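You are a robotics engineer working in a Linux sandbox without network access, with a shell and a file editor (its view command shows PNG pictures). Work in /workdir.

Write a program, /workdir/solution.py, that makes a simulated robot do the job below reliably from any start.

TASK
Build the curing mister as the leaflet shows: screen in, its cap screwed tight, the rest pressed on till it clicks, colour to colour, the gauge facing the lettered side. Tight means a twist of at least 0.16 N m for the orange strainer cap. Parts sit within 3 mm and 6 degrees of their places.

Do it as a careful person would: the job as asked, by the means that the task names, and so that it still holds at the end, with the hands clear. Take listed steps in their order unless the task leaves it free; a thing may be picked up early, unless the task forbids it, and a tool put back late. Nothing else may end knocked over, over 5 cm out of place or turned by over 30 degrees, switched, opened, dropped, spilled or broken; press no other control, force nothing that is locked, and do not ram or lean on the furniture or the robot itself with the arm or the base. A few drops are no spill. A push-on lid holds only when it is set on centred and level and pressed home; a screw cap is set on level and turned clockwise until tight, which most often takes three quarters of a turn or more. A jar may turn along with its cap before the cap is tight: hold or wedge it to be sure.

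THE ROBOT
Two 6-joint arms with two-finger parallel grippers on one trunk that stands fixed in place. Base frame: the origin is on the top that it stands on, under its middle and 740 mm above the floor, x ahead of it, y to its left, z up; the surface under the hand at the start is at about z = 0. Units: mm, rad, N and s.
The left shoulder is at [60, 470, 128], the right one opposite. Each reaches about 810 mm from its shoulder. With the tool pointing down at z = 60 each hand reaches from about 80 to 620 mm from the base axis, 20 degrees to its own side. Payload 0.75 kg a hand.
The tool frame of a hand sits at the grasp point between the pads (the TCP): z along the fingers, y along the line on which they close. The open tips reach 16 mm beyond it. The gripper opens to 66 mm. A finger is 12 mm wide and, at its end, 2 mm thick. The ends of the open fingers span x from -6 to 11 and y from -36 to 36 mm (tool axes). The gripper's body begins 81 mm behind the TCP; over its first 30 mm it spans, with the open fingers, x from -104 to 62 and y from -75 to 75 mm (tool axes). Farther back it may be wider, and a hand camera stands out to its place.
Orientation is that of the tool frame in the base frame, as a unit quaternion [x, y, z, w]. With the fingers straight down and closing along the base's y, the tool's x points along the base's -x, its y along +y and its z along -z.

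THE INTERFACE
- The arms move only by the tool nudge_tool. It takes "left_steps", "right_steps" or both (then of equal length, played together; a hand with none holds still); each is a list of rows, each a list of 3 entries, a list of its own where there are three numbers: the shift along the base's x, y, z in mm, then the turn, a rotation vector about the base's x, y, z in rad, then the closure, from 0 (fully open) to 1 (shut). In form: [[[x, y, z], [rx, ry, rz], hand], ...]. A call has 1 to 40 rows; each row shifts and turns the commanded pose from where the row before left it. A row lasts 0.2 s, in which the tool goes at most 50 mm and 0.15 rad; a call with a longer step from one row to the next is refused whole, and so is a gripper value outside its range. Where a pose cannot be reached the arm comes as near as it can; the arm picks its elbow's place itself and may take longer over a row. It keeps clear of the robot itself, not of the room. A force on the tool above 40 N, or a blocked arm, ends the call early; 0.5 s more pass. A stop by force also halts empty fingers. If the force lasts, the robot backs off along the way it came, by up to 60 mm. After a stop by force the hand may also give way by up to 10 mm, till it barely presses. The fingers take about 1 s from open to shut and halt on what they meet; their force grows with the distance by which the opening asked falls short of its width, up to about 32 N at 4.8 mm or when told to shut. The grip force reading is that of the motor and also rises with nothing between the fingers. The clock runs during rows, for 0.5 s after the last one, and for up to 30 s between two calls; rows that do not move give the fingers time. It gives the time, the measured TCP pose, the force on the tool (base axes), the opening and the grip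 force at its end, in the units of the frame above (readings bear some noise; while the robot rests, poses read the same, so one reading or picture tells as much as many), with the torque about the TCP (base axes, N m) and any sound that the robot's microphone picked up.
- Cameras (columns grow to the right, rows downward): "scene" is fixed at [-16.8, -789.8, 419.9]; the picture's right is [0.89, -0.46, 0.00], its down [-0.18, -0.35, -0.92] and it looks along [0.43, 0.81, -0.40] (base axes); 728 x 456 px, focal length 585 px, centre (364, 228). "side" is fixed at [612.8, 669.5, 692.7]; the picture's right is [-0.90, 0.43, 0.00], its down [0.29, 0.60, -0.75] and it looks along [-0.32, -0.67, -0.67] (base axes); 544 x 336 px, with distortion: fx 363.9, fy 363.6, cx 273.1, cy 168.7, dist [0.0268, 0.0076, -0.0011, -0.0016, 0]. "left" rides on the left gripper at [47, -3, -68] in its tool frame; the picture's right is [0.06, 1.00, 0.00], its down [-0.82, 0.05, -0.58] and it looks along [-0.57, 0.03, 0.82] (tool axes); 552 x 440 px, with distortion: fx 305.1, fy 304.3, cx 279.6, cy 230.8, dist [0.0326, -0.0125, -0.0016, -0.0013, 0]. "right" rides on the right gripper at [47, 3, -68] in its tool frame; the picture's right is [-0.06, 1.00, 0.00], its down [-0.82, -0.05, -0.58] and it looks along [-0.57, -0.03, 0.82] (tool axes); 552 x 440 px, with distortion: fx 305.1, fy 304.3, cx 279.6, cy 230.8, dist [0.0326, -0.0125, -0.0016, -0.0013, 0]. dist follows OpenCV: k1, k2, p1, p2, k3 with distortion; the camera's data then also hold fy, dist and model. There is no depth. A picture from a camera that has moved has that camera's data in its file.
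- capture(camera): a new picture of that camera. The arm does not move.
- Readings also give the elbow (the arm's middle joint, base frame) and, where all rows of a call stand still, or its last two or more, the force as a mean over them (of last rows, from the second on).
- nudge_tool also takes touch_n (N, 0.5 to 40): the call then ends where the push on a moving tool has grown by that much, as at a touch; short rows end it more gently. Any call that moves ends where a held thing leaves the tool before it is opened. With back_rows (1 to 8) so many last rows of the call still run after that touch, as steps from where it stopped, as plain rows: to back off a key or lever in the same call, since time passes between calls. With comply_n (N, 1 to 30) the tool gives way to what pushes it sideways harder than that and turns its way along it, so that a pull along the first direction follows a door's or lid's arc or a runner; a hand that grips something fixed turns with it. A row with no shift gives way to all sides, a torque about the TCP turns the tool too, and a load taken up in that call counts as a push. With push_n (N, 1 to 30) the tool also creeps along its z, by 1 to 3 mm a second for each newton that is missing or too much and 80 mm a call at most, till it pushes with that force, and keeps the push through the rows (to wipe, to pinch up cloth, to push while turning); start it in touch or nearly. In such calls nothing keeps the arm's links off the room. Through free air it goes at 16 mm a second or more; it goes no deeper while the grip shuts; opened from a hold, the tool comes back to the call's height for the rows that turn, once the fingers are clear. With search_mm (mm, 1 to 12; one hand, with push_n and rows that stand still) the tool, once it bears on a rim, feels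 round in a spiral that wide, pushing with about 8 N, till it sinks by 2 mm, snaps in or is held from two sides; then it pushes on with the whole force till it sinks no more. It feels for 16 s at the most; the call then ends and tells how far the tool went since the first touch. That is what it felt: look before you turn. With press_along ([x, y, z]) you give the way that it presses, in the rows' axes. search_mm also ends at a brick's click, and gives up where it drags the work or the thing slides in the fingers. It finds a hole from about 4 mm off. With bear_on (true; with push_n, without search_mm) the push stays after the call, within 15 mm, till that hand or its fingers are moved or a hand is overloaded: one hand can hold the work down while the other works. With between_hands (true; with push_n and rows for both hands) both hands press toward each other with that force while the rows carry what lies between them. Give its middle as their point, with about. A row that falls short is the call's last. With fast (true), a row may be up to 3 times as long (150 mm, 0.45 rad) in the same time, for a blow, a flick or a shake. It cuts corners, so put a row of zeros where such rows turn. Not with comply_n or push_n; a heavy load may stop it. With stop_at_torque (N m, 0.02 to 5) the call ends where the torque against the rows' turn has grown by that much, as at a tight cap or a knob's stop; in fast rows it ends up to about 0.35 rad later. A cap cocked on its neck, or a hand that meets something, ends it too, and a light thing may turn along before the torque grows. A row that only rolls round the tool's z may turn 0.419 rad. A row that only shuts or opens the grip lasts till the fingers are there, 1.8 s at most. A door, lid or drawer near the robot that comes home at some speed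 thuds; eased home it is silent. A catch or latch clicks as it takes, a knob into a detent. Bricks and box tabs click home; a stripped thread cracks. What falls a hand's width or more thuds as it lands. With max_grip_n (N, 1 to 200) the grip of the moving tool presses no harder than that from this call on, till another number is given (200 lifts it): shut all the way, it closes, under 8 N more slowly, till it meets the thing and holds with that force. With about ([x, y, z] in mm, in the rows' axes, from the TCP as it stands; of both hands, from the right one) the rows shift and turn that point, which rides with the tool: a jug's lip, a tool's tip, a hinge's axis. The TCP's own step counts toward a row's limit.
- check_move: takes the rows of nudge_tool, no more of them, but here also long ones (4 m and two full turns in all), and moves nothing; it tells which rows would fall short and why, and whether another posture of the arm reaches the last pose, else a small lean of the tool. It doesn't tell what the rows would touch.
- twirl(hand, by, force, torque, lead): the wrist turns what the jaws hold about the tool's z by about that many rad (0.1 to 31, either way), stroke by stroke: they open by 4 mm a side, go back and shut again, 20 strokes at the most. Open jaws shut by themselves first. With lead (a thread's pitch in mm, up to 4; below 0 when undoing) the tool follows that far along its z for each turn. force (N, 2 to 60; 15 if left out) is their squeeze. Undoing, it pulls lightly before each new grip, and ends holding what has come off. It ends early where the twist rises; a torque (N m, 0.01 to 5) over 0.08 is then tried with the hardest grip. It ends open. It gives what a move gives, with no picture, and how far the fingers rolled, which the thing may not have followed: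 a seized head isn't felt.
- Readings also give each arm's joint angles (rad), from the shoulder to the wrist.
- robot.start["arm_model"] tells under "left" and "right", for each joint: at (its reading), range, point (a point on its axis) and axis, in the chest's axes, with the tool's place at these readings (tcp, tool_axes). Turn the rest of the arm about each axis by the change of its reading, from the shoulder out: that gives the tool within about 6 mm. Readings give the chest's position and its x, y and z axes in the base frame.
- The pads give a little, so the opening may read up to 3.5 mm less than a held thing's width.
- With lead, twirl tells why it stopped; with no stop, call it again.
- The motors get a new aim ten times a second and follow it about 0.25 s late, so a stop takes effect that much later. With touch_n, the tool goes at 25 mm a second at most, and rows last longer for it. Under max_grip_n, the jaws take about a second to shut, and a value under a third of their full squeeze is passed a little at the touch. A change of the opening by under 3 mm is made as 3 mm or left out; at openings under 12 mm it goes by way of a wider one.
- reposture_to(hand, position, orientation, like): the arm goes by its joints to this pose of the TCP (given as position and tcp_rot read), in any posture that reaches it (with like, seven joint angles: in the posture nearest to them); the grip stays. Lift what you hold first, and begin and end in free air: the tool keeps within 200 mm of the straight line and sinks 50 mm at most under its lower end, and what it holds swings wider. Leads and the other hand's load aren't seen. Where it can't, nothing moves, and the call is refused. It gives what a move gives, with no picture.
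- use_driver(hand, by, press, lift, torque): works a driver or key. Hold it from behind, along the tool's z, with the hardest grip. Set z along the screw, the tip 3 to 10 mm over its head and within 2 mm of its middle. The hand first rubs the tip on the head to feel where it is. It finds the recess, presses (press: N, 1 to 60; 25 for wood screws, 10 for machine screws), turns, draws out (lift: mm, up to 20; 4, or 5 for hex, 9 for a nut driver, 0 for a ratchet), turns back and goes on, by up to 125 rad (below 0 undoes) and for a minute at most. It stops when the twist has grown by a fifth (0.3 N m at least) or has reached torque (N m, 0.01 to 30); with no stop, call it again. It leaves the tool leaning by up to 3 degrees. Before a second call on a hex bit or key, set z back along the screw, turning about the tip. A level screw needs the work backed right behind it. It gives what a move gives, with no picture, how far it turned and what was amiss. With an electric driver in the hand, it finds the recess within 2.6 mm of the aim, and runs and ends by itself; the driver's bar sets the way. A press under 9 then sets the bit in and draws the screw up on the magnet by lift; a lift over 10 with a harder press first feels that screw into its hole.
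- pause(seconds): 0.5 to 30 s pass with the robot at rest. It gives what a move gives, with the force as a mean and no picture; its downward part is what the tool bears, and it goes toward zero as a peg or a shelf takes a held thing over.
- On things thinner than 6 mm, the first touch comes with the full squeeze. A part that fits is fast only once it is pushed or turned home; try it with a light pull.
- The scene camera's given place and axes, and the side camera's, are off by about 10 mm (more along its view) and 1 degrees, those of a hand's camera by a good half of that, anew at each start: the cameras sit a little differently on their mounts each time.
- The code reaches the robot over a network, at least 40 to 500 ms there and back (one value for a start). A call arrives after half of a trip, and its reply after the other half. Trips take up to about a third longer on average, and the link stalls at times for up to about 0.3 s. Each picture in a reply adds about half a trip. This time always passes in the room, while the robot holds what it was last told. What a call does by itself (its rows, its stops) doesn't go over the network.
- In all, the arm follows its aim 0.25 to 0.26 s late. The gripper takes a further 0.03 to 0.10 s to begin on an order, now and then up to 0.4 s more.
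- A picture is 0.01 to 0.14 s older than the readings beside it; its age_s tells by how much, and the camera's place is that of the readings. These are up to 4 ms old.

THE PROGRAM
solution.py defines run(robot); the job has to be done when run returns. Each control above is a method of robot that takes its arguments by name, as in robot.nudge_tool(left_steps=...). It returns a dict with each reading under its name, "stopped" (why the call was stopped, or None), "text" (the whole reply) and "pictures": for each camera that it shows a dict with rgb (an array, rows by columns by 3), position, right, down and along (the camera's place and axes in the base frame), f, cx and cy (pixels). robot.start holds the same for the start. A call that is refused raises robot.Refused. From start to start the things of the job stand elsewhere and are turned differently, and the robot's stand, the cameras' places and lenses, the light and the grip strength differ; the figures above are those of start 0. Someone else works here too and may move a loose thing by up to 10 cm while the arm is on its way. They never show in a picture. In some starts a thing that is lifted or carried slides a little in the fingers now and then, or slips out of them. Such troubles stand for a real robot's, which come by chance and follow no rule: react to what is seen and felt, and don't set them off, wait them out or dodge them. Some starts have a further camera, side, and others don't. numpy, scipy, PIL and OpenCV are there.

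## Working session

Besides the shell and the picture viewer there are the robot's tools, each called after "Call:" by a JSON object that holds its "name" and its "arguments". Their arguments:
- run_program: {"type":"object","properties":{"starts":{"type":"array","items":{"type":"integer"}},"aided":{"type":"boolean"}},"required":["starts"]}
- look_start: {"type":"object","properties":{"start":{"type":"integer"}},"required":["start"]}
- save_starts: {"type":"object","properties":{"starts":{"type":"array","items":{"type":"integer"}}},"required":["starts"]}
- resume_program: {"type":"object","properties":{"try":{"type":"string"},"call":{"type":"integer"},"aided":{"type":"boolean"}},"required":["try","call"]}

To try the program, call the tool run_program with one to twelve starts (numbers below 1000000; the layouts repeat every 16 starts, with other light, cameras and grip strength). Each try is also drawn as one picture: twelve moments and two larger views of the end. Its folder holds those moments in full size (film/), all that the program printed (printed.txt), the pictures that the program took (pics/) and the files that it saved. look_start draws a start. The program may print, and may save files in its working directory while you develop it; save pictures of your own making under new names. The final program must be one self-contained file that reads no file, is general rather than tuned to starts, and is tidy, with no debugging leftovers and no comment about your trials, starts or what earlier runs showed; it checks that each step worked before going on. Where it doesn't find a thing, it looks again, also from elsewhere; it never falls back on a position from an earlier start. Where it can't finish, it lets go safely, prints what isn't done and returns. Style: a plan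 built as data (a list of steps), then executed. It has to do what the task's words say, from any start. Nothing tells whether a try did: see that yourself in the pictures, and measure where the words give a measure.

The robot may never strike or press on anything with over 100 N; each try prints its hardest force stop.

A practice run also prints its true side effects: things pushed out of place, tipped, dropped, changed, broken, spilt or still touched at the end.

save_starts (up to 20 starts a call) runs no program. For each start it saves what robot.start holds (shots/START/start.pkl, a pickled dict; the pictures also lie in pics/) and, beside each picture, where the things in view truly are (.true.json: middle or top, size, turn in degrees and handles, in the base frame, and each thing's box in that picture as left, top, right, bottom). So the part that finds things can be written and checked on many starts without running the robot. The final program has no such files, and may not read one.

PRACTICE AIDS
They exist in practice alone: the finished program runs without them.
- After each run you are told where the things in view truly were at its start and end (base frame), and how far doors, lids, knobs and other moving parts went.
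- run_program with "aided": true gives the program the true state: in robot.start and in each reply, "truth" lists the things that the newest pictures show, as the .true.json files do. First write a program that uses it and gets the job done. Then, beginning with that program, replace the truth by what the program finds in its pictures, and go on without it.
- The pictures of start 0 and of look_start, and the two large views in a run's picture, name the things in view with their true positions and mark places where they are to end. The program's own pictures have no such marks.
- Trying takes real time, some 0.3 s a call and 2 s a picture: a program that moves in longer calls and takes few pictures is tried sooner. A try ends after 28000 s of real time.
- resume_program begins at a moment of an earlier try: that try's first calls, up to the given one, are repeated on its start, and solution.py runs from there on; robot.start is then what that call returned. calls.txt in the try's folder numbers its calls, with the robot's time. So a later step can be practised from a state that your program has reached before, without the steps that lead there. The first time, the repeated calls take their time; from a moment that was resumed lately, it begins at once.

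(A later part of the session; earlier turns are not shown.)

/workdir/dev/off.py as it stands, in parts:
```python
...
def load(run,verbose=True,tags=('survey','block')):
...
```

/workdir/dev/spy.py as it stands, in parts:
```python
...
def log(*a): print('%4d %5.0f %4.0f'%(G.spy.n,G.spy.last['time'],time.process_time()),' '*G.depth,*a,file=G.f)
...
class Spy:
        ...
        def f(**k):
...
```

```bash
cd /workdir && cat > tools/presses.py <<'EOF'
import re,sys,glob
import numpy as np
rows=[]
for d in sorted(sum([glob.glob('/workdir/runs/'+a+'*') for a in sys.argv[1].split(',')],[])):
    part=None; cur=None; w=None
    for l in open(d+'/log.txt'):
        m=re.search(r'press_on (.*)',l)
        if m and 'SETBACK' not in l: part=m.group(1).strip()
        m=re.search(r'route> (\S+) lean (\S+)',l)
        if m: g=m.groups()
        m=re.search(r'wiggle_to> over \[(.*?)\]',l)
        if m: w=np.array(m.group(1).split(),float)
        if 'press_home lean' in l: cur=[part.split()[-1],part[0],d[-2:],g[0][0]+g[1],'%.1f |'%w[2]]; rows.append(cur)
        m=re.search(r'push over \[(.*?)\].* F \[(.*?)\]',l)
        if m and cur and cur[-1] not in ('OK','NO'):
            o=np.array(m.group(1).split(),float); F=np.array(m.group(2).split(','),float)
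            cur.append('%.1f(%.1f)/%.0f'%(o[2],np.hypot(*(o-w)[:2]),F[2]))
        if cur and cur[-1] not in ('OK','NO'):
            if 'press_on_ledge' in l: cur.append('LEDGE')
            if 'press_home>' in l: cur.append('OK' if 'True' in l else 'NO')
            if 'SETBACK' in l: cur.append('NO')
for r in sorted(rows):
    if len(sys.argv)<3 or r[0] in sys.argv[2:]: print(*r)
EOF
python3 tools/presses.py 019 nozzle; python3 tools/presses.py 019 riser gauge tail cap | cut -c1-150;  python3 tools/presses.py 019 knob | cut -c1-150
```

```text
nozzle g 41 l44 5.3 | 4.6(0.7)/20 3.8(0.4)/15 2.7(1.9)/17 1.2(4.2)/21 -0.2(5.8)/30 LEDGE 14.5(4.1)/-11 17.9(2.9)/19 14.0(5.3)/17 OK
nozzle g 42 r-34 6.9 | 5.4(0.4)/12 1.5(0.5)/12 OK
nozzle g 43 r-34 5.0 | 4.0(0.4)/11 3.4(0.5)/12 -0.4(1.0)/14 OK
nozzle g 44 r-64 5.4 | 4.2(0.7)/13 -0.4(0.4)/12 OK
nozzle g 45 r-34 4.9 | 4.8(0.6)/18 4.6(0.1)/11 1.0(0.1)/20 OK
nozzle g 46 r54 5.4 | 1.1(0.1)/12 OK
nozzle g 47 r-44 4.7 | 3.9(0.3)/10 -0.5(1.6)/13 OK
nozzle r 40 l0 4.4 | 1.3(0.3)/12 -0.2(0.1)/8 OK
nozzle r 41 r-44 5.2 | 5.1(0.0)/12 5.0(0.2)/18 4.5(0.4)/22 2.9(2.5)/23 -2.6(6.4)/24 -7.6(10.1)/30 NO
nozzle r 42 r-44 6.4 | 5.9(0.2)/14 4.9(0.1)/15 1.1(0.7)/18 OK
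nozzle r 43 r-44 4.6 | 1.6(0.4)/12 -0.4(0.2)/16 OK
nozzle r 44 r54 4.2 | 3.4(0.4)/15 -0.3(0.4)/12 OK
nozzle r 45 r-34 5.7 | 4.9(0.4)/17 5.1(0.1)/15 4.5(0.2)/20 3.0(1.7)/16 -4.1(3.8)/24 -4.6(4.2)/28 -5.4(4.5)/32 LEDGE 16.3(4.6)/-6 15.4(3.6)/14 OK
nozzle r 46 r-34 6.6 | 3.5(0.3)/15 0.0(1.8)/12 OK
nozzle r 47 r-64 3.5 | 3.3(0.3)/16 -0.7(0.3)/19 OK
nozzle y 40 r-34 5.6 | 5.0(0.5)/16 0.8(0.8)/19 OK
nozzle y 41 l-12 5.3 | 1.9(0.3)/15 -0.2(0.2)/19 OK
nozzle y 41 r-44 4.8 | 4.7(0.3)/18 4.5(0.3)/19 3.9(1.3)/23 2.3(3.4)/21 -2.4(6.2)/26 -6.8(11.7)/4 NO
nozzle y 42 r24 5.3 | 2.3(0.2)/12 -0.0(0.2)/14 OK
nozzle y 43 r-54 4.7 | -0.2(0.3)/7 OK
nozzle y 44 r64 4.3 | 4.0(0.5)/15 -0.2(0.4)/16 OK
nozzle y 45 r64 4.4 | 4.0(0.8)/11 -0.9(1.0)/12 OK
nozzle y 46 r44 6.5 | 4.5(0.3)/16 4.1(0.3)/21 3.5(1.1)/23 2.2(3.1)/23 1.5(3.6)/-7 LEDGE 33.0(2.6)/-9 23.8(1.1)/-2 22.6(0.6)/7 20.8(0.8)/5 20.3(0.5)/5 16.7(1.5)/18 OK
nozzle y 47 r-34 6.5 | 4.2(0.7)/13 3.5(0.4)/15 -0.6(2.2)/11 OK
cap d 40 l12 3.9 | -0.1(0.4)/10 OK
cap d 42 l12 3.9 | 1.0(0.1)/13 -0.0(0.5)/11 OK
cap d 43 l-34 0.1 | -0.2(0.2)/11 -1.0(0.1)/14 -9.9(5.0)/16 -11.7(5.5)/20 -13.5(7.0)/23 -15.2(9.1)/28 -15.3(9.7)/28 NO
cap d 43 l44 0.8 | -0.3(0.3)/14 OK
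cap d 44 l0 4.2 | 0.8(0.5)/9 -0.1(0.4)/14 -0.6(0.4)/13 OK
cap d 45 l0 4.1 | -2.1(0.4)/6 -3.2(0.4)/4 -3.7(0.4)/16 -4.7(0.9)/21 OK
cap d 46 l24 0.0 | OK
cap d 47 l24 1.4 | 0.4(0.2)/9 -0.7(1.1)/14 OK
gauge g 40 l64 1.8 | 1.5(0.1)/13 0.5(0.5)/21 OK
gauge g 41 l-34 3.3 | 2.1(0.4)/12 -0.5(0.6)/12 -0.8(0.9)/21 -1.1(1.3)/21 -1.5(1.7)/18 -2.1(2.6)/28 -16.7(8.9)/22 NO
gauge g 42 l12 1.6 | 1.1(0.2)/18 1.1(0.1)/9 0.2(0.4)/20 OK
gauge g 43 r44 0.8 | 0.9(0.1)/11 0.3(0.3)/15 -0.8(1.5)/15 OK
gauge g 44 l12 1.4 | 1.3(0.2)/17 1.1(0.3)/12 1.0(0.3)/15 -0.2(0.3)/26 OK
gauge g 45 l-54 1.5 | 0.5(0.8)/14 -0.3(0.7)/18 OK
gauge g 46 l44 1.8 | 0.8(1.3)/14 -0.1(2.1)/16 OK
gauge g 47 r0 1.4 | 0.6(0.6)/14 OK
riser g 40 l44 2.3 | 2.1(0.1)/10 2.0(0.1)/10 0.8(0.6)/15 OK
riser g 41 r54 0.2 | 0.1(0.1)/8 0.0(0.2)/11 -1.4(1.8)/15 OK
riser g 42 r34 0.9 | 0.7(0.1)/7 0.7(0.4)/9 0.4(0.7)/15 -0.7(3.0)/20 OK
riser g 43 r44 1.3 | 1.0(0.1)/15 0.3(0.4)/17 OK
riser g 44 r34 5.0 | 0.6(0.4)/11 0.6(0.9)/9 0.4(1.2)/16 -0.9(3.0)/18 OK
riser g 45 r34 0.7 | 0.6(0.2)/6 0.7(1.0)/10 0.7(1.7)/14 0.6(2.2)/20 -1.9(3.9)/23 OK
riser g 46 r54 2.3 | 2.1(0.1)/8 2.1(0.1)/12 0.8(1.3)/15 OK
riser g 47 r34 1.9 | 1.6(0.1)/10 1.5(0.3)/18 -0.9(1.2)/26 OK
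riser r 40 r64 -0.1 | -0.2(0.1)/9 -1.3(0.1)/14 OK
riser r 41 l0 2.2 | 1.3(0.4)/9 OK
riser r 42 r-44 3.2 | 2.9(0.1)/9 2.4(0.5)/11 1.9(0.8)/17 OK
riser r 43 r34 1.3 | 0.2(0.2)/14 OK
riser r 44 r64 0.9 | 0.9(1.0)/11 -0.1(0.6)/15 OK
riser r 45 r-34 5.5 | 4.8(0.2)/13 4.6(0.2)/11 4.3(0.9)/15 4.2(1.5)/18 4.0(1.8)/21 1.5(5.3)/25 OK
riser r 46 r-34 0.9 | 0.8(0.0)/9 0.8(0.1)/14 0.4(0.6)/17 0.6(1.4)/19 -1.0(3.3)/23 -4.2(6.7)/27 OK
riser r 47 r-34 1.6 | 0.2(0.4)/15 OK
riser y 40 l34 5.2 | 1.6(0.1)/7 1.5(0.1)/10 1.5(0.3)/15 1.2(1.3)/17 0.2(3.2)/24 OK
riser y 41 r-44 1.3 | 1.2(0.2)/12 1.1(0.1)/12 1.0(1.1)/15 0.1(1.9)/17 -3.0(4.1)/22 OK
riser y 42 r34 0.7 | 0.6(0.1)/9 0.6(0.1)/14 -0.4(0.1)/18 OK
riser y 43 r34 1.4 | 1.2(0.6)/12 0.4(0.3)/18 OK
riser y 44 r44 0.5 | 0.5(0.1)/11 -0.6(0.2)/14 OK
riser y 45 r34 1.1 | 0.6(0.3)/6 0.6(0.3)/14 0.3(0.9)/15 -0.2(2.1)/18 -2.2(4.2)/24 -6.5(7.0)/22 OK
riser y 46 r34 4.8 | 1.1(1.1)/14 0.4(1.3)/15 OK
riser y 47 r34 1.5 | 1.2(0.4)/13 0.2(0.5)/20 OK
tail h 40 l-44 2.4 | 1.6(0.1)/18 0.6(0.3)/22 OK
tail h 42 l-34 2.8 | 1.9(0.4)/11 1.5(0.8)/12 1.2(1.4)/18 -0.4(3.6)/21 OK
tail h 43 l64 1.0 | 0.9(0.1)/12 0.6(0.4)/19 -0.6(0.5)/25 OK
tail h 44 l44 3.3 | 1.2(0.3)/11 1.0(0.5)/18 -0.2(0.7)/23 OK
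tail h 45 l0 1.9 | 1.7(0.6)/18 1.7(0.7)/21 1.6(0.8)/25 0.6(0.4)/24 OK
tail h 46 l-44 2.2 | 2.2(0.2)/14 1.9(0.6)/20 1.1(0.6)/25 OK
tail h 47 l64 0.6 | 0.5(0.3)/11 0.2(0.4)/19 -1.0(0.8)/21 OK
knob g 40 r12 0.9 | 0.8(0.1)/10 0.7(0.0)/17 -0.3(0.4)/13 OK
knob g 42 r12 2.8 | 1.6(0.3)/8 0.4(0.4)/14 OK
knob g 43 r12 1.5 | 1.0(0.4)/14 0.3(0.5)/14 OK
knob g 45 r24 0.8 | 0.8(0.1)/8 0.7(0.2)/11 0.7(0.3)/14 -0.3(1.5)/16 OK
knob g 46 l12 4.8 | 0.8(0.1)/13 0.6(0.3)/17 -0.4(0.7)/18 OK
knob g 47 l-44 1.5 | -0.2(0.5)/13 -0.8(0.9)/18 OK
knob r 40 r24 2.3 | 0.7(0.2)/15 -0.3(0.6)/18 OK
knob r 41 r34 0.8 | -0.3(0.3)/12 -0.4(0.3)/16 -1.0(0.6)/14 OK
knob r 42 r12 0.9 | 0.8(0.0)/15 0.9(0.3)/7 0.1(0.6)/20 OK
knob r 43 l44 1.4 | 1.2(0.2)/14 0.2(0.6)/17 OK
knob r 44 r24 1.3 | 0.5(0.2)/15 0.0(0.5)/14 OK
knob r 45 r12 1.5 | 0.6(0.1)/14 0.6(0.2)/10 0.0(0.2)/20 OK
knob r 46 r34 4.1 | 1.6(0.6)/10 1.4(0.4)/16 1.3(0.3)/21 0.5(1.0)/20 OK
knob r 47 r34 1.0 | 1.0(0.1)/9 0.1(0.3)/13 OK
knob y 40 r12 1.1 | 0.6(0.9)/10 0.6(0.8)/14 -0.4(0.4)/18 OK
knob y 42 r12 3.7 | 0.8(0.1)/11 0.6(0.1)/15 -0.3(0.4)/20 OK
knob y 43 l34 2.3 | 1.3(0.1)/8 0.3(0.5)/18 OK
knob y 44 r24 1.3 | 0.9(0.1)/16 0.1(0.1)/14 OK
knob y 45 r12 1.5 | 1.5(0.1)/10 1.3(0.1)/11 0.5(0.4)/14 OK
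knob y 46 l24 1.0 | -0.2(0.6)/15 OK
knob y 47 l-44 -0.3 | -0.8(0.2)/13 -1.8(0.7)/17 OK
```

```bash
cd /workdir && sed -n '312,430p' runs/019_start44/log.txt | grep -v "settle>\|push over\|wiggle_to\|find_in_hand" | cut -c1-200
```

```text
 521   969   65  press_on> DONE gauge
 521   969   65  press_on green knob
 521   969   65   inspect green knob
 527   988   66    locate> #107 green knob 0.94 err [ 0.5  1.4 -0.2] tilt 180/180
 527   988   67   route> right lean -126 r 14 cost 10.9 spot (array([ 274., -222.,   28.]), array([-0.9,  0.5, -0.1]))
 527   988   67   pick green knob
 530   995   67    judge #108 0.84 moved [-1.8 -0.1 -0.4  0.1 -0.1  0. ] err [-1.2  1.4 -0.6] tilt 180/180
 540  1006   67    let_go F [3.6, -2.8, 4.0] T [0.22, 0.29, 0.18] w 0.0
 544  1012   67    SETBACK in pick the fingers did not close on it
 544  1012   67  recover 
 546  1014   67  press_on yellow knob
 546  1014   67   inspect yellow knob
 551  1024   68    locate> #110 yellow knob 0.99 err [ 0.4  1.2 -0.2] tilt 0/0
 551  1024   68   route> right lean 24 r 14 cost 0.7 spot None
 551  1024   68   pick yellow knob
 555  1037   68    judge #111 0.96 moved [ 0.2 -0.3 -0.2  0.1  0.   0. ] err [ 0.6  0.8 -0.4] tilt 0/0
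 564  1048   68   lower_onto 
 566  1055   69    take_in> #113 True sup 0.86 n 539 chi 4 moved [-0.2  0.2  0.5  0.1]
 568  1058   69    take_in> #114 True sup 0.91 n 708 chi 1 moved [0.1 0.1 0.3 0. ]
 572  1067   69   press_home lean 23 q2 1.25
 574  1069   69    !! stopped None heard snap
 574  1069   69   press_home> True
 574  1069   69   let_go F [7.0, 8.5, 14.2] T [0.0, -0.21, -0.02] w 27.1
 579  1074   70     take_in> #115 True sup 0.91 n 869 chi 5 moved [-0.2 -0.2  0.3 -0. ]
 579  1074   70    fit_on_seat> #115 [ 0.4 -0.  -0.   0.2 -1.6 -0. ]
 579  1074   70   sits_right> True err [-0.3  0.8 -0.8] tilt 0/0 TRUE off [-1.  0.  0.] tilt 0 yaw -51 blk [431.0, 65.0] -98.0
 579  1074   70  press_on> DONE yellow knob
 579  1074   70  press_on red knob
 579  1074   70   inspect red knob
 584  1084   70    locate> #117 red knob 0.97 err [ 1.1  1.9 -1. ] tilt 0/0
 584  1084   70   route> right lean 24 r 14 cost 1.4 spot None
 584  1084   70   pick red knob
 587  1094   71    judge #118 1.00 moved [-0.5 -0.5 -0.  -0.2  0.2  0. ] err [ 0.7  1.5 -1. ] tilt 0/0
 596  1104   71   lower_onto 
 599  1115   71    take_in> #120 True sup 0.91 n 557 chi 2 moved [0.1 0.2 0.2 0. ]
 601  1118   72    take_in> #121 True sup 0.87 n 490 chi 0 moved [-0.   0.   0.1 -0. ]
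 607  1129   72   press_home lean 23 q2 0.91
 609  1131   72    !! stopped None heard snap
 609  1131   72   press_home> True
 609  1131   72   let_go F [8.1, 12.1, 14.3] T [0.01, -0.29, -0.09] w 27.1
 614  1137   72     take_in> #122 True sup 0.92 n 678 chi 6 moved [-0.3 -0.1  0.   0. ]
 614  1137   72    fit_on_seat> #122 [-0.   0.1 -0.2  0.3 -0.4  0. ]
 614  1137   72   sits_right> True err [-0.3  1.4 -0.7] tilt 0/0 TRUE off [-0. -0.  0.] tilt 0 yaw 146 blk [429.0, 63.0] -98.0
 614  1137   72  press_on> DONE red knob
 614  1137   72  press_on green knob
 614  1137   72   inspect green knob
 619  1149   73    locate> #124 green knob 0.93 err [ 0.9  1.6 -0.3] tilt 180/180
 619  1149   74   route> right lean -126 r 14 cost 11.4 spot (array([ 243., -232.,   28.]), array([-0.9,  0.5, -0.1]))
 619  1149   74   pick green knob
 622  1157   74    judge #125 0.92 moved [-1.6  0.2 -0.   0.3 -0.1 -0. ] err [-0.7  1.9 -0.3] tilt 180/180
 632  1168   74    let_go F [-4.6, 8.0, -9.3] T [-0.09, -0.17, 0.0] w 0.0
 636  1175   74    SETBACK in pick the fingers did not close on it
 636  1175   74  recover 
 638  1176   74  press_on green knob
 638  1176   74   inspect green knob
 643  1180   75    locate> #127 
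 643  1180   75   search_near green knob
 647  1191   75    locate> #129 
 647  1191   75    locate> #129 
 647  1191   75   survey 
 647  1191   75    find_block 
 652  1200   77     take_in> #130 True sup 0.86 n 1525 chi 0 moved [-0.1  0.1  0.  -0. ]
 654  1204   77     take_in> #131 True sup 0.86 n 1069 chi 4 moved [ 0.3  0.  -0.2 -0.1]
 666  1221   78    find_block 
 684  1258   90     SETBACK in find_block no clear way
 684  1258   90  recover 
 686  1266   90  press_on green knob
 686  1266   90   survey 
 686  1266   90    find_block 
 689  1274   94     !! stopped stopped in row 3 (right hand): the force on the tool passed its limit at 40 N (the readings are from after the stop); the commanded pose is now the measured one heard No
 693  1281   94     SETBACK in find_block the arm was stopped on its way
 693  1281   94  recover 
 697  1286   94  press_on green knob
 697  1286   94   survey 
 697  1286   94    find_block 
 697  1286  100     SETBACK in find_block no clear way
 697  1286  100  recover 
 699  1297  100  press_on hose tail
 699  1297  100   inspect hose tail
 702  1305  101    !! stopped stopped in row 11 (right hand): the force on the tool passed its limit at 40 N (the readings are from after the stop); the commanded pose is now the measured one heard No
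 704  1309  101    !! stopped stopped in row 3 (right hand): the force on the tool passed its limit at 46 N (the readings are from after the stop); the commanded pose is now the measured one heard Non
 704  1309  101    SETBACK in inspect the arm was stopped on its way
 704  1309  101  recover 
 706  1311  101   !! stopped stopped in row 2 (right hand): the force on the tool passed its limit at 46 N (the readings are from after the stop); the commanded pose is now the measured one heard None
 708  1313  101   !! stopped stopped in row 2 (right hand): the force on the tool passed its limit at 43 N (the readings are from after the stop); the commanded pose is now the measured one heard None
 708  1313  101  press_on drain cap
 708  1313  101   inspect drain cap
 708  1313  107    SETBACK in inspect no clear way
 708  1313  107  recover 
 710  1321  107   !! stopped stopped in row 3 (right hand): the force on the tool passed its limit at 40 N (the readings are from after the stop); the commanded pose is now the measured one heard None
 714  1331  107  press_on hose tail
 714  1331  107   inspect hose tail
 721  1344  107    locate> #144 hose tail 0.92 err [-0.8  1.9 -0.4] tilt 97/97
 721  1344  108   route> left lean 44 r 10 cost 3.1 spot None
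 721  1344  108   pick hose tail
 724  1354  108    judge #145 0.91 moved [ 0.2  1.1 -0.7 -0.3  0.1 -0.2] err [-0.6  3.  -1.3] tilt 97/97
```

```bash
cd /workdir && python3 -c "
import pickle
s=pickle.load(open('shots/0/start.pkl','rb'))
for j in s['arm_model']['left']['joints'] if 'joints' in s['arm_model']['left'] else s['arm_model']['left']: print(j)
"; sed -n '545,700p' runs/019_start41/log.txt | grep -v "settle>\|push over\|wiggle_to\|find_in_hand" | cut -c1-170
```

```text
at
range
point
axis
slides
tcp
tool_axes
 941  1998  154    SETBACK in press_home it slipped out of the fingers
 941  1998  154  recover 
 943  2000  154  press_on gauge
 943  2000  154   search_near gauge
 948  2011  155    locate> #249 
 948  2011  155    locate> #249 
 948  2011  155   survey 
 948  2011  155    find_block 
 950  2015  156     take_in> #250 True sup 0.88 n 1178 chi 6 moved [ 0.5  0.4 -0.4  0. ]
 952  2020  157     take_in> #251 True sup 0.85 n 927 chi 12 moved [ 0.4 -0.3  0.7  0.2]
 964  2039  157    find_block 
 967  2051  159     take_in> #258 True sup 0.91 n 1091 chi 2 moved [ 0.2 -0.4 -0.1 -0.1]
 969  2056  159     take_in> #259 True sup 0.90 n 1033 chi 9 moved [ 0.7 -0.1  0.8 -0.2]
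 981  2078  164    locate> #265 hose tail 0.91 err [-5.1 -2.5  2.2] tilt 97/97; red knob 0.94 err [-4.5  0.7 -0.2] tilt 0/0; green knob 0.93 err [-4.6  0.9 -0.8] tilt 0/0
 981  2078  165    locate> #265 
 981  2078  165   survey> board [347.76  50.05] missing ['red nozzle']
 981  2078  165   inspect gauge
 986  2098  166    locate> #267 drain cap 0.43 err [-149.3 -152.    -8.9] tilt 97/0
 986  2098  166   search_near gauge
 990  2109  167    locate> #269 gauge 0.42 err [-89.3 193.7  14.6] tilt 0/77
 990  2109  167   inspect gauge
 994  2116  167    locate> #271 
 994  2116  167   search_near gauge
 998  2126  168    locate> #273 gauge 0.44 err [ -7.4 -12.1  -8. ] tilt 92/77
 998  2126  168   inspect gauge
 999  2132  169    !! stopped stopped in row 19 (left hand): the force on the tool passed its limit at 54 N (the readings are from after the stop); the commanded pose is 
1000  2133  169    !! stopped stopped in row 5 (left hand): the force on the tool passed its limit at 44 N (the readings are from after the stop); the commanded pose is n
1000  2133  169    SETBACK in inspect the arm was stopped on its way
1000  2133  169  recover 
1001  2135  169   !! stopped stopped in row 6 (left hand): the force on the tool passed its limit at 40 N (the readings are from after the stop); the commanded pose is no
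1002  2137  169   !! stopped stopped in row 4 (left hand): the force on the tool passed its limit at 40 N (the readings are from after the stop); the commanded pose is no
1002  2137  169  press_on gauge
1002  2137  169   inspect gauge
1006  2140  170    locate> #275 drain cap 0.52 err [-181.6 -153.   -15.3] tilt 88/0
1006  2140  170   search_near gauge
1010  2144  172    locate> #277 
1010  2144  173    locate> #277 
1010  2144  173   survey 
1010  2144  173    find_block 
1021  2157  175     !! stopped stopped in row 6 (left hand): the force on the tool passed its limit at 40 N (the readings are from after the stop); the commanded pose is 
1022  2165  175     SETBACK in find_block the arm was stopped on its way
1022  2165  175  recover 
1024  2167  175  press_on gauge
1024  2167  175   survey 
1024  2167  175    find_block 
1032  2182  176     !! stopped stopped in row 8 (left hand): the force on the tool passed its limit at 40 N (the readings are from after the stop); the commanded pose is 
1033  2184  176     !! stopped stopped in row 6 (left hand): the force on the tool passed its limit at 60 N (the readings are from after the stop); the commanded pose is 
1033  2184  176     SETBACK in find_block the arm was stopped on its way
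1033  2184  176  recover 
1034  2187  176   !! stopped stopped in row 12 (left hand): the force on the tool passed its limit at 40 N (the readings are from after the stop); the commanded pose is n
1038  2192  176  press_on gauge
1038  2192  176   survey 
1038  2192  176    find_block 
1059  2214  177     SETBACK in find_block the block is not to be seen
1059  2214  177  recover 
1061  2218  177  press_on green knob
1061  2218  177   inspect green knob
1063  2222  177    !! stopped stopped in row 9 (left hand): the force on the tool passed its limit at 43 N (the readings are from after the stop); the commanded pose is n
1064  2223  177    !! stopped stopped in row 4 (left hand): the force on the tool passed its limit at 57 N (the readings are from after the stop); the commanded pose is n
1064  2223  177    SETBACK in inspect the arm was stopped on its way
1064  2223  177  recover 
1065  2224  177   !! stopped stopped in row 2 (left hand): the force on the tool passed its limit at 40 N (the readings are from after the stop); the commanded pose is no
1066  2225  177   !! stopped stopped in row 3 (left hand): the force on the tool passed its limit at 40 N (the readings are from after the stop); the commanded pose is no
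1066  2225  177  press_on yellow knob
1066  2225  177   inspect yellow knob
1080  2247  178    locate> #293 yellow knob 0.62 err [-4.4 -0.6 -1. ] tilt 0/0
1080  2247  178   route> right lean 44 r 14 cost 2.1 spot None
1080  2247  178   pick yellow knob
1083  2256  178    judge #294 0.98 moved [-1.   1.   0.4  0.1  0.   0. ] err [-5.4  0.3 -0.5] tilt 0/0
1088  2264  178   lower_onto 
1090  2271  180    take_in> #296 False sup 0.16 n 236 chi 9 moved [5.3 1.7 0.9 3.8]
1090  2271  180    SETBACK in lower_onto the block is not where it was
1090  2271  180  recover 
1092  2274  180   find_block 
1096  2282  181     loosen_all 
1096  2282  181    take_in> #297 False sup 0.81 n 1087 chi 76 moved [ 0.   0.  31.1  0. ]
1100  2286  183     loosen_all 
1100  2286  183    take_in> #298 True sup 0.85 n 1236 chi 38 moved [  2.1 -25.5  29.9  -0.1]
1103  2291  184    take_in> #299 True sup 0.86 n 978 chi 43 moved [-5.7 -6.1 11.2 -1.8]
1103  2291  184   put_aside 
1103  2291  184    set_down [225.39 160.95  12.  ]
```

```bash
cd /workdir; wc -l src/*; ls runs | tail -20; cat build.py
```

```text
   137 src/10_geometry.py
   182 src/20_shapes.py
   120 src/25_parts.py
    34 src/30_colours.py
   228 src/35_vision.py
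   141 src/38_room.py
   213 src/40_search.py
    73 src/45_calibration.py
   190 src/50_arm.py
   255 src/60_planning.py
   178 src/70_watching.py
   351 src/80_building.py
    50 src/90_plan.py
  2152 total
016_start3
017_start2
017_start4
017_start7
018_start32
018_start33
018_start34
018_start35
018_start36
018_start37
018_start38
018_start39
019_start40
019_start41
019_start42
019_start43
019_start44
019_start45
019_start46
019_start47
import sys,glob
code='\n\n'.join(open(f).read() for f in sorted(glob.glob('/workdir/src/*.py')))
open('/workdir/dev/lib.py','w').write(code)
if len(sys.argv)>1:
    extra=''.join('\n\n'+open(f).read() for f in sys.argv[1:] if f!='final')
    open('/workdir/solution.py','w').write(code+extra)
```

```bash
cd /workdir; cat src/80_building.py
```

```text
# ---------------------------------------------------------------- handling the parts

GRIP_FORCE, GENTLE_GRIP_FORCE = 200, 12
# With this grip the pads slip on the cap at about twice the twist asked for, so the thread cannot strip.
TURNING_GRIP_FORCE = 10
THREAD_LENGTH, THREAD_PITCH, CAP_ROOM = 6.0, 2.0, 23.0
PUSHES, HARDEST_PUSH = (4, 9, 14, 18, 22, 26, 30), 29.0
# Where a socket is tried, one after the other: ahead and to the side of where the spigot is seen.
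TRIED_OFFSETS = ((0, 0), (-1.6, 0), (-0.8, 1.6), (-0.8, -1.6), (1.6, 0), (-3.2, 0), (1, 2), (1, -2))


class Builder(Watcher):
    """The steps of the job; each checks its result and raises a Setback where it is not right."""

    def pick(self, part, leg):
        arm, part.pose = leg.arm, part.pose @ leg.spin
        planned = part.pose @ leg.grip
        self.travel(arm, arm.joints_for(planned @ shift(z=-BACK_OFF)), self.planner.opening(arm, part, planned, leg.radius))
        view = arm.look()
        merit, pose = judge(self.room, part, part.pose, [view], [view.cells], (18, 12, 8, 5, 3, 2))
        part.confirmed = False
        if merit < 0.45:
            raise Setback("it is not where it was")
        part.pose, pads = pose, apply(pose @ leg.grip, PAD)
        target = shift(*pads) @ turn(Z, between(planned, pose @ leg.grip)[5]) @ frame(planned[:3, :3], 0) @ shift(*-PAD)
        if self.planner.grip_costs(arm, part, target[None], leg.radius, LIFT, needed=-0.5)[0] >= NEVER:
            raise Setback("the grip is blocked")
        arm.straight(target @ shift(z=-18))
        arm.settle(target @ shift(z=-18), apply(target, PAD - [0, 0, 18]), 1.5, 3.0, tries=3)
        arm.straight(shift(z=1.0) @ target, 5.0)
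        arm.settle(target, pads, 1.2, 1.3, tries=4, free=False)
        arm.set_width(0, max_grip_n=GENTLE_GRIP_FORCE if part.reversible else GRIP_FORCE)
        if not -4.5 < arm.width - 2 * leg.radius < 2:
            self.let_go(arm, part, max(leg.radius, arm.width / 2))
            raise Setback("the fingers did not close on it")
        arm.held, arm.radius, arm.grasp = part, leg.radius, inv(arm.tool) @ pose
        arm.grasp[1, 3] -= apply(inv(arm.tool), pads)[1]
        part.held, part.pose = True, None
        arm.straight(shift(z=LIFT) @ arm.tool, 6.0)
        self.look_in_hand(arm)

    def look_in_hand(self, arm):
        """Measures how the part sits in the fingers, and returns the picture."""
        part, view = arm.held, arm.look()
        if arm.width < 2 * arm.radius - 6:
            self.forget_held(arm)
            raise Setback("it slipped out of the fingers")
        fit = find_in_hand(part, arm.grasp, view, [(self.room.assembly, self.room.block)])
        if fit.support > 0.4 and fit.count > 20:
            arm.grasp = inv(view.tool) @ fit.pose
        else:
            raise Setback("it does not sit in the fingers as it should")
        return view

    def forget_held(self, arm):
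        """Notes that the part has left the hand, somewhere near it."""
        part, arm.held = arm.held, None
        part.held = part.confirmed = False
        self.last_seen[part] = part.middle(arm.tool @ arm.grasp)

    def open_fingers(self, arm, part, radius):
        arm.relax()
        arm.set_width(self.planner.opening(arm, part, arm.tool, radius), max_grip_n=GRIP_FORCE)
        if arm.held:
            self.forget_held(arm)

    def let_go(self, arm, part, radius):
        self.open_fingers(arm, part, radius)
        arm.straight(shift(z=3) @ arm.tool @ shift(z=-BACK_OFF), 6.0)

    def set_down(self, arm, spot, measure=True):
        """Puts the held part on the table, to take it again in another way."""
        part = arm.held
        spot = self.planner.best_spin(arm, arm.radius, spot, LIFT)
        self.travel(arm, arm.joints_for(shift(z=LIFT) @ spot @ inv(arm.grasp)))
        if measure:
            self.look_in_hand(arm)
        target = spot @ inv(arm.grasp)
        arm.straight(shift(z=6) @ target)
        arm.settle(shift(z=4) @ target, spot[:3, 3] + [0, 0, 4], 4.0, 2.5, tries=2)
        for depth in (3, 6, 9):
            arm.straight(shift(z=-depth) @ target, 2.0, free=False)
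            if arm.tool[2, 3] - target[2, 3] > 2.5 - depth and arm.tool[2, 3] - target[2, 3] < 1.5:
                break
        rest = arm.tool @ arm.grasp
        self.let_go(arm, part, arm.radius)
        view = arm.look()
        merit, part.pose = judge(self.room, part, frame(spot[:3, :3], [*rest[:2, 3], spot[2, 3]]), [view], [view.cells], (14, 9, 5, 3, 2))
        part.confirmed = merit > 0.55

    def sight(self, arm):
        """Measures the held part and the block in one picture."""
        self.calibration.loosen_block()
        if not self.block_in_place(arm, self.look_in_hand(arm)):
            self.block_in_doubt = True
            raise Setback("the block is not where it was")

    def over_seat(self, arm):
        """The held part's origin in the frame of its seat."""
        return (inv(self.room.seat(arm.held)) @ arm.tool @ arm.grasp)[:3, 3]

    def lower_onto(self, arm):
        """Brings the held part over its spigot or well and feels it a few millimetres in."""
        part, room = arm.held, self.room
        spin = inv(room.seat(part)) @ self.planner.best_spin(arm, arm.radius, room.seat(part), part.entry + LIFT)

        def aim(height, offset=(0, 0)):
            place = room.seat(part) @ shift(z=part.entry + height) @ spin
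            tool = place @ inv(arm.grasp)
            ahead = unit(np.cross(tool[:3, 1], [0, 0, 1]))
            aside = shift(*ahead * np.sign(ahead @ tool[:3, 2]) * offset[0] + tool[:3, 1] * offset[1])
            return aside @ tool, (aside @ place)[:3, 3]

        def sight():
            self.sight(arm)
            if self.planner.grip_costs(arm, part, aim(3 - part.entry)[0][None], arm.radius, part.entry, -1.0)[0] >= NEVER:
                raise Setback("it has shifted in the fingers")

        self.travel(arm, arm.joints_for(aim(LIFT)[0]))
        sight()
        if part.bore > 10:
            arm.settle(*aim(LIFT - 5), 2.0, 3.0)
        for offset in TRIED_OFFSETS:
            arm.straight(aim(7)[0], 6.0)
            sight()
            arm.settle(*aim(4, offset), 0.6, 1.8)
            for radius, force in ((1.8, 4), (3.2, 5)):
                arm.wiggle_to(*aim(-2.5, offset), radius, force)
                if self.over_seat(arm)[2] < part.entry - 3:
                    return
        raise Setback("it does not go in")

    @staticmethod
    def bear_down(arm, point, depth):
        """Presses straight down on a point that is to sink by about the depth, harder and harder; True once it has clicked."""
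        sunk = arm.joints_for(shift(z=-depth) @ arm.tool)
        for force in PUSHES:
            if arm.clicked or not arm.follow([sunk + arm.wind_up(point, force)], free=False) or arm.push > HARDEST_PUSH:
                break
        return arm.clicked

    def press_home(self, arm):
        """Presses the held part onto its spigot; False if it only slid in the fingers and is not on it."""
        part = arm.held
        if not self.bear_down(arm, (arm.tool @ arm.grasp)[:3, 3], self.over_seat(arm)[2]):
            arm.relax()
            self.sight(arm)
            if self.over_seat(arm)[2] > part.entry - 3:
                return False
            self.press_on_ledge(arm, part)
        return True

    def press_on_ledge(self, arm, part):
        """For a part that slides in the fingers: lets go of it, shuts the fingers over its ledge and presses on that."""
        self.open_fingers(arm, part, arm.radius)
        ledge = apply(self.room.seat(part), np.array([0, 0, part.ledge]))
        tips = apply(arm.tool, np.array([[x, 0, FINGER_TIP] for x in (-2.5, 7.4)]))
        target = shift(*(ledge - apply(arm.tool, PAD))[:2], ledge[2] + 5 - tips[:, 2].min()) @ arm.tool
        arm.straight(target, 4.0)
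        arm.settle(target, ledge + [0, 0, 5], 1.0, 1.5, tries=4)
        arm.set_width(0)
        self.bear_down(arm, ledge, 5 + arm.tool[2, 3] - target[2, 3])

    def fit_on_seat(self, arm, part, view, heights=(0,)):
        """The part's step from its seat as the picture shows it, or None if it does not show there."""
        room = self.room
        self.calibration.loosen_block()
        if not self.block_in_place(arm, view, [(part.shape, room.seat(part))]):
            return None
        seat, prior = room.seat(part), stiffness((1, 1, 4, 2, 2, 0.5 if part.round else 10))
        fit = max((fit_edges(part.shape, seat @ shift(z=height), [view], prior, [(room.assembly, room.block)], (9, 6, 4, 3, 2))
                   for height in heights), key=lambda fit: fit.support)
        return between(seat, fit.pose) if fit.support > 0.45 and fit.count > 15 else None

    def sits_right(self, arm, part):
        """Whether the part is seen on its seat, from where the hand is or from one of two other sides."""
        views = [arm.look()]
        while True:
            miss = self.fit_on_seat(arm, part, views[-1])
            if miss is not None and norm(miss[:3]) < 3 and norm(miss[3:]) < 6 * DEG:
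                return True
            if len(views) == 3:
                return False
            views.append(self.look_at(arm, part.middle(self.room.seat(part)), 140 + 0.6 * part.length, 40, views, part))

    def take(self, part, aside=False):
        """Picks the part up, and sets it down again unless that grip serves at its seat. Returns the leg, or None."""
        self.find(part)
        leg = self.planner.route(part, aside)
        if leg:
            self.pick(part, leg)
            if leg.spot is not None:
                self.set_down(leg.arm, leg.spot)
        return leg

    def make_room(self, part):
        """Moves the nearest loose part that can be moved away from the part or its seat."""
        places = np.array([part.middle(), self.room.seat(part)[:3, 3]])
        gaps = {other: norm(other.middle() - places).min() - other.length / 2 for other in self.room.loose(part)}
        for other in sorted(gaps, key=gaps.get):
            if gaps[other] < 130 and self.take(other, aside=True):
                return
        raise Setback("no grip leads to the seat")

    def bring_to_block(self, part):
        """Fetches the part, by way of the table where one grip does not do, and returns the arm that holds it."""
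        for _ in range(6):
            leg = self.take(part)
            if leg is None:
                self.make_room(part)
            elif leg.spot is None:
                return leg.arm
        raise Setback("no grip leads to the seat")

    def release_on_seat(self, arm, part):
        """Lets go of the part and says whether it then sits right."""
        part.pose = self.room.seat(part)
        self.let_go(arm, part, arm.radius)
        return self.sits_right(arm, part)

    def press_on(self, part):
        if part.fitted:
            self.room.set_fitted(part, False)
            part.pose, arm = self.room.seat(part), self.nearest_arm(self.room.seat(part)[:3, 3])
            self.look_at(arm, part.middle(), 140 + 0.6 * part.length, 50, but=part)
            if self.sits_right(arm, part):
                return self.room.set_fitted(part, True)
        arm = self.bring_to_block(part)
        arm.heard = ""
        self.lower_onto(arm)
        if not self.press_home(arm):
            raise Setback("it does not go in")
        try:
            if not self.release_on_seat(arm, part):
                raise Setback("it is not seen on its seat")
        finally:
            if arm.clicked:
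                self.room.set_fitted(part, True)
        if not part.fitted:
            raise Setback("it does not click")

    def drop_in(self, part):
        arm = self.bring_to_block(part)
        self.lower_onto(arm)
        arm.straight(shift(z=-self.over_seat(arm)[2]) @ arm.tool, 2.0, free=False)
        if not self.release_on_seat(arm, part):
            raise Setback("it is not seen in the well")
        self.room.set_fitted(part, True)

    def screw_on(self, part):
        if not part.fitted:
            arm = self.bring_to_block(part)
            self.lower_onto(arm)
            self.let_go(arm, part, arm.radius)
        self.room.set_fitted(part, False)
        part.pose = self.room.seat(part) @ shift(z=THREAD_LENGTH)
        try:
            self.tighten(part)
        finally:
            self.room.set_fitted(part, True)

    def tighten(self, part):
        """Turns the cap stroke by stroke, till it is down and has twice in a row resisted."""
        arm, tools = self.planner.stroke(part)
        twists, height, resisted = [], THREAD_LENGTH, 0
        for _ in range(int(8 * 72 / len(tools))):
            height = self.grip_cap(arm, part, tools[0], height)
            twists.append(self.turn_cap(arm, part, tools, height, twists))
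            resisted = resisted + 1 if np.isnan(twists[-1][-1]) else 0
            self.let_go(arm, part, CAP_ROOM)
            if resisted >= 2 and height < THREAD_LENGTH / 2:
                return
            if resisted >= 4:
                break
        raise Setback("it does not screw down")

    def grip_cap(self, arm, part, tool, height):
        """Takes the cap with a grip that can slip, and returns how high it is over its seat."""
        target = self.room.seat(part) @ shift(z=height) @ tool
        self.travel(arm, arm.joints_for(target @ shift(z=-BACK_OFF)), self.planner.opening(arm, part, target, CAP_ROOM))
        miss = self.fit_on_seat(arm, part, arm.look(), (0, THREAD_LENGTH, 2 * THREAD_LENGTH))
        if miss is None:
            self.block_in_doubt = True
            raise Setback("it is not seen on the well")
        part.pose = self.room.seat(part) @ shift(z=miss[2])
        target = part.pose @ tool
        arm.straight(target)
        arm.settle(target, apply(target, PAD), 1.0, 1.5, tries=4)
        arm.set_width(0, max_grip_n=TURNING_GRIP_FORCE)
        return miss[2]

    def turn_cap(self, arm, part, tools, height, earlier):
        """One stroke. Returns the twist after each step, and NaN from where it has risen above that of earlier strokes."""
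        tools = part.pose @ tools
        pads, width = apply(tools[0], PAD), arm.width
        tools = shift(*(apply(arm.tool, PAD) - pads)) @ tools
        steps = tools[1:len(tools) - (len(tools) - 1) % 3].reshape(-1, 3, 4, 4)
        twists, rises = np.full(len(steps) + 1, np.nan), [0]
        for index, step in enumerate(steps):
            went = arm.follow(list(arm.joints_for(step) + arm.wind_up(pads, 3 * (height > THREAD_LENGTH - THREAD_PITCH))), free=False)
            usual = [stroke[index] for stroke in earlier if not np.isnan(stroke[index])]
            twists[index] = arm.twist(pads)
            rises.append(twists[index] - np.median(usual or twists[:index + 1]))
            if not went or rises[-1] > 0.22 or min(rises[-2:]) > 0.12 or arm.width < width - 2:
                twists[max(index - 1, 0):] = np.nan
                return twists
        twists[-1] = 0
        return twists

    def put_aside(self, arm):
        """Puts the held part down wherever its grip allows."""
        part, options = arm.held, []
        for stack, cost in self.planner.placements(part):
            poses = stack.reshape(-1, 4, 4)
            options += zip(self.planner.grip_costs(arm, part, poses @ inv(arm.grasp), arm.radius, LIFT) + cost, poses)
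        cost, pose = min(options, key=lambda option: option[0])
        if cost < NEVER:
            self.set_down(arm, pose, measure=False)
        else:
            pose = arm.tool @ arm.grasp
            spot = min(self.planner.free_spots(part), key=lambda spot: norm(spot - shoulder(arm.side)))
            pose = shift(*(spot - part.middle(pose))) @ pose
            pose = shift(z=-self.room.gap(part, pose)) @ pose
            self.travel(arm, arm.joints_for(shift(z=LIFT) @ pose @ inv(arm.grasp)))
            arm.straight(shift(z=2) @ pose @ inv(arm.grasp), free=False)
            self.let_go(arm, part, arm.radius)

    def finish(self):
        """Empties the hands, if need be where they are, and takes them out of the way."""
        for arm in self.arms:
            if arm.held:
                self.use(arm)
                self.let_go(arm, arm.held, arm.radius)
        self.park()

    def recover(self):
        """After a setback: gets clear, finds the block again if need be, and empties the hands."""
        arm = self.active
        if arm:
            arm.relax()
            if arm.held and self.planner.clearance(arm, arm.joints[None], arm.width, loaded=True)[0] < 12:
                arm.straight(shift(z=LIFT) @ arm.tool, 4.0, free=False)
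        for arm in self.arms:
            if arm.held and arm.width < 2 * arm.radius - 6:
                self.forget_held(arm)
        if self.block_in_doubt:
            self.find_block(min(self.arms, key=lambda arm: (arm.held is not None, arm is not self.active)), 2)
            self.block_in_doubt = False
        for arm in self.arms:
            if arm.held:
                self.put_aside(arm)
```

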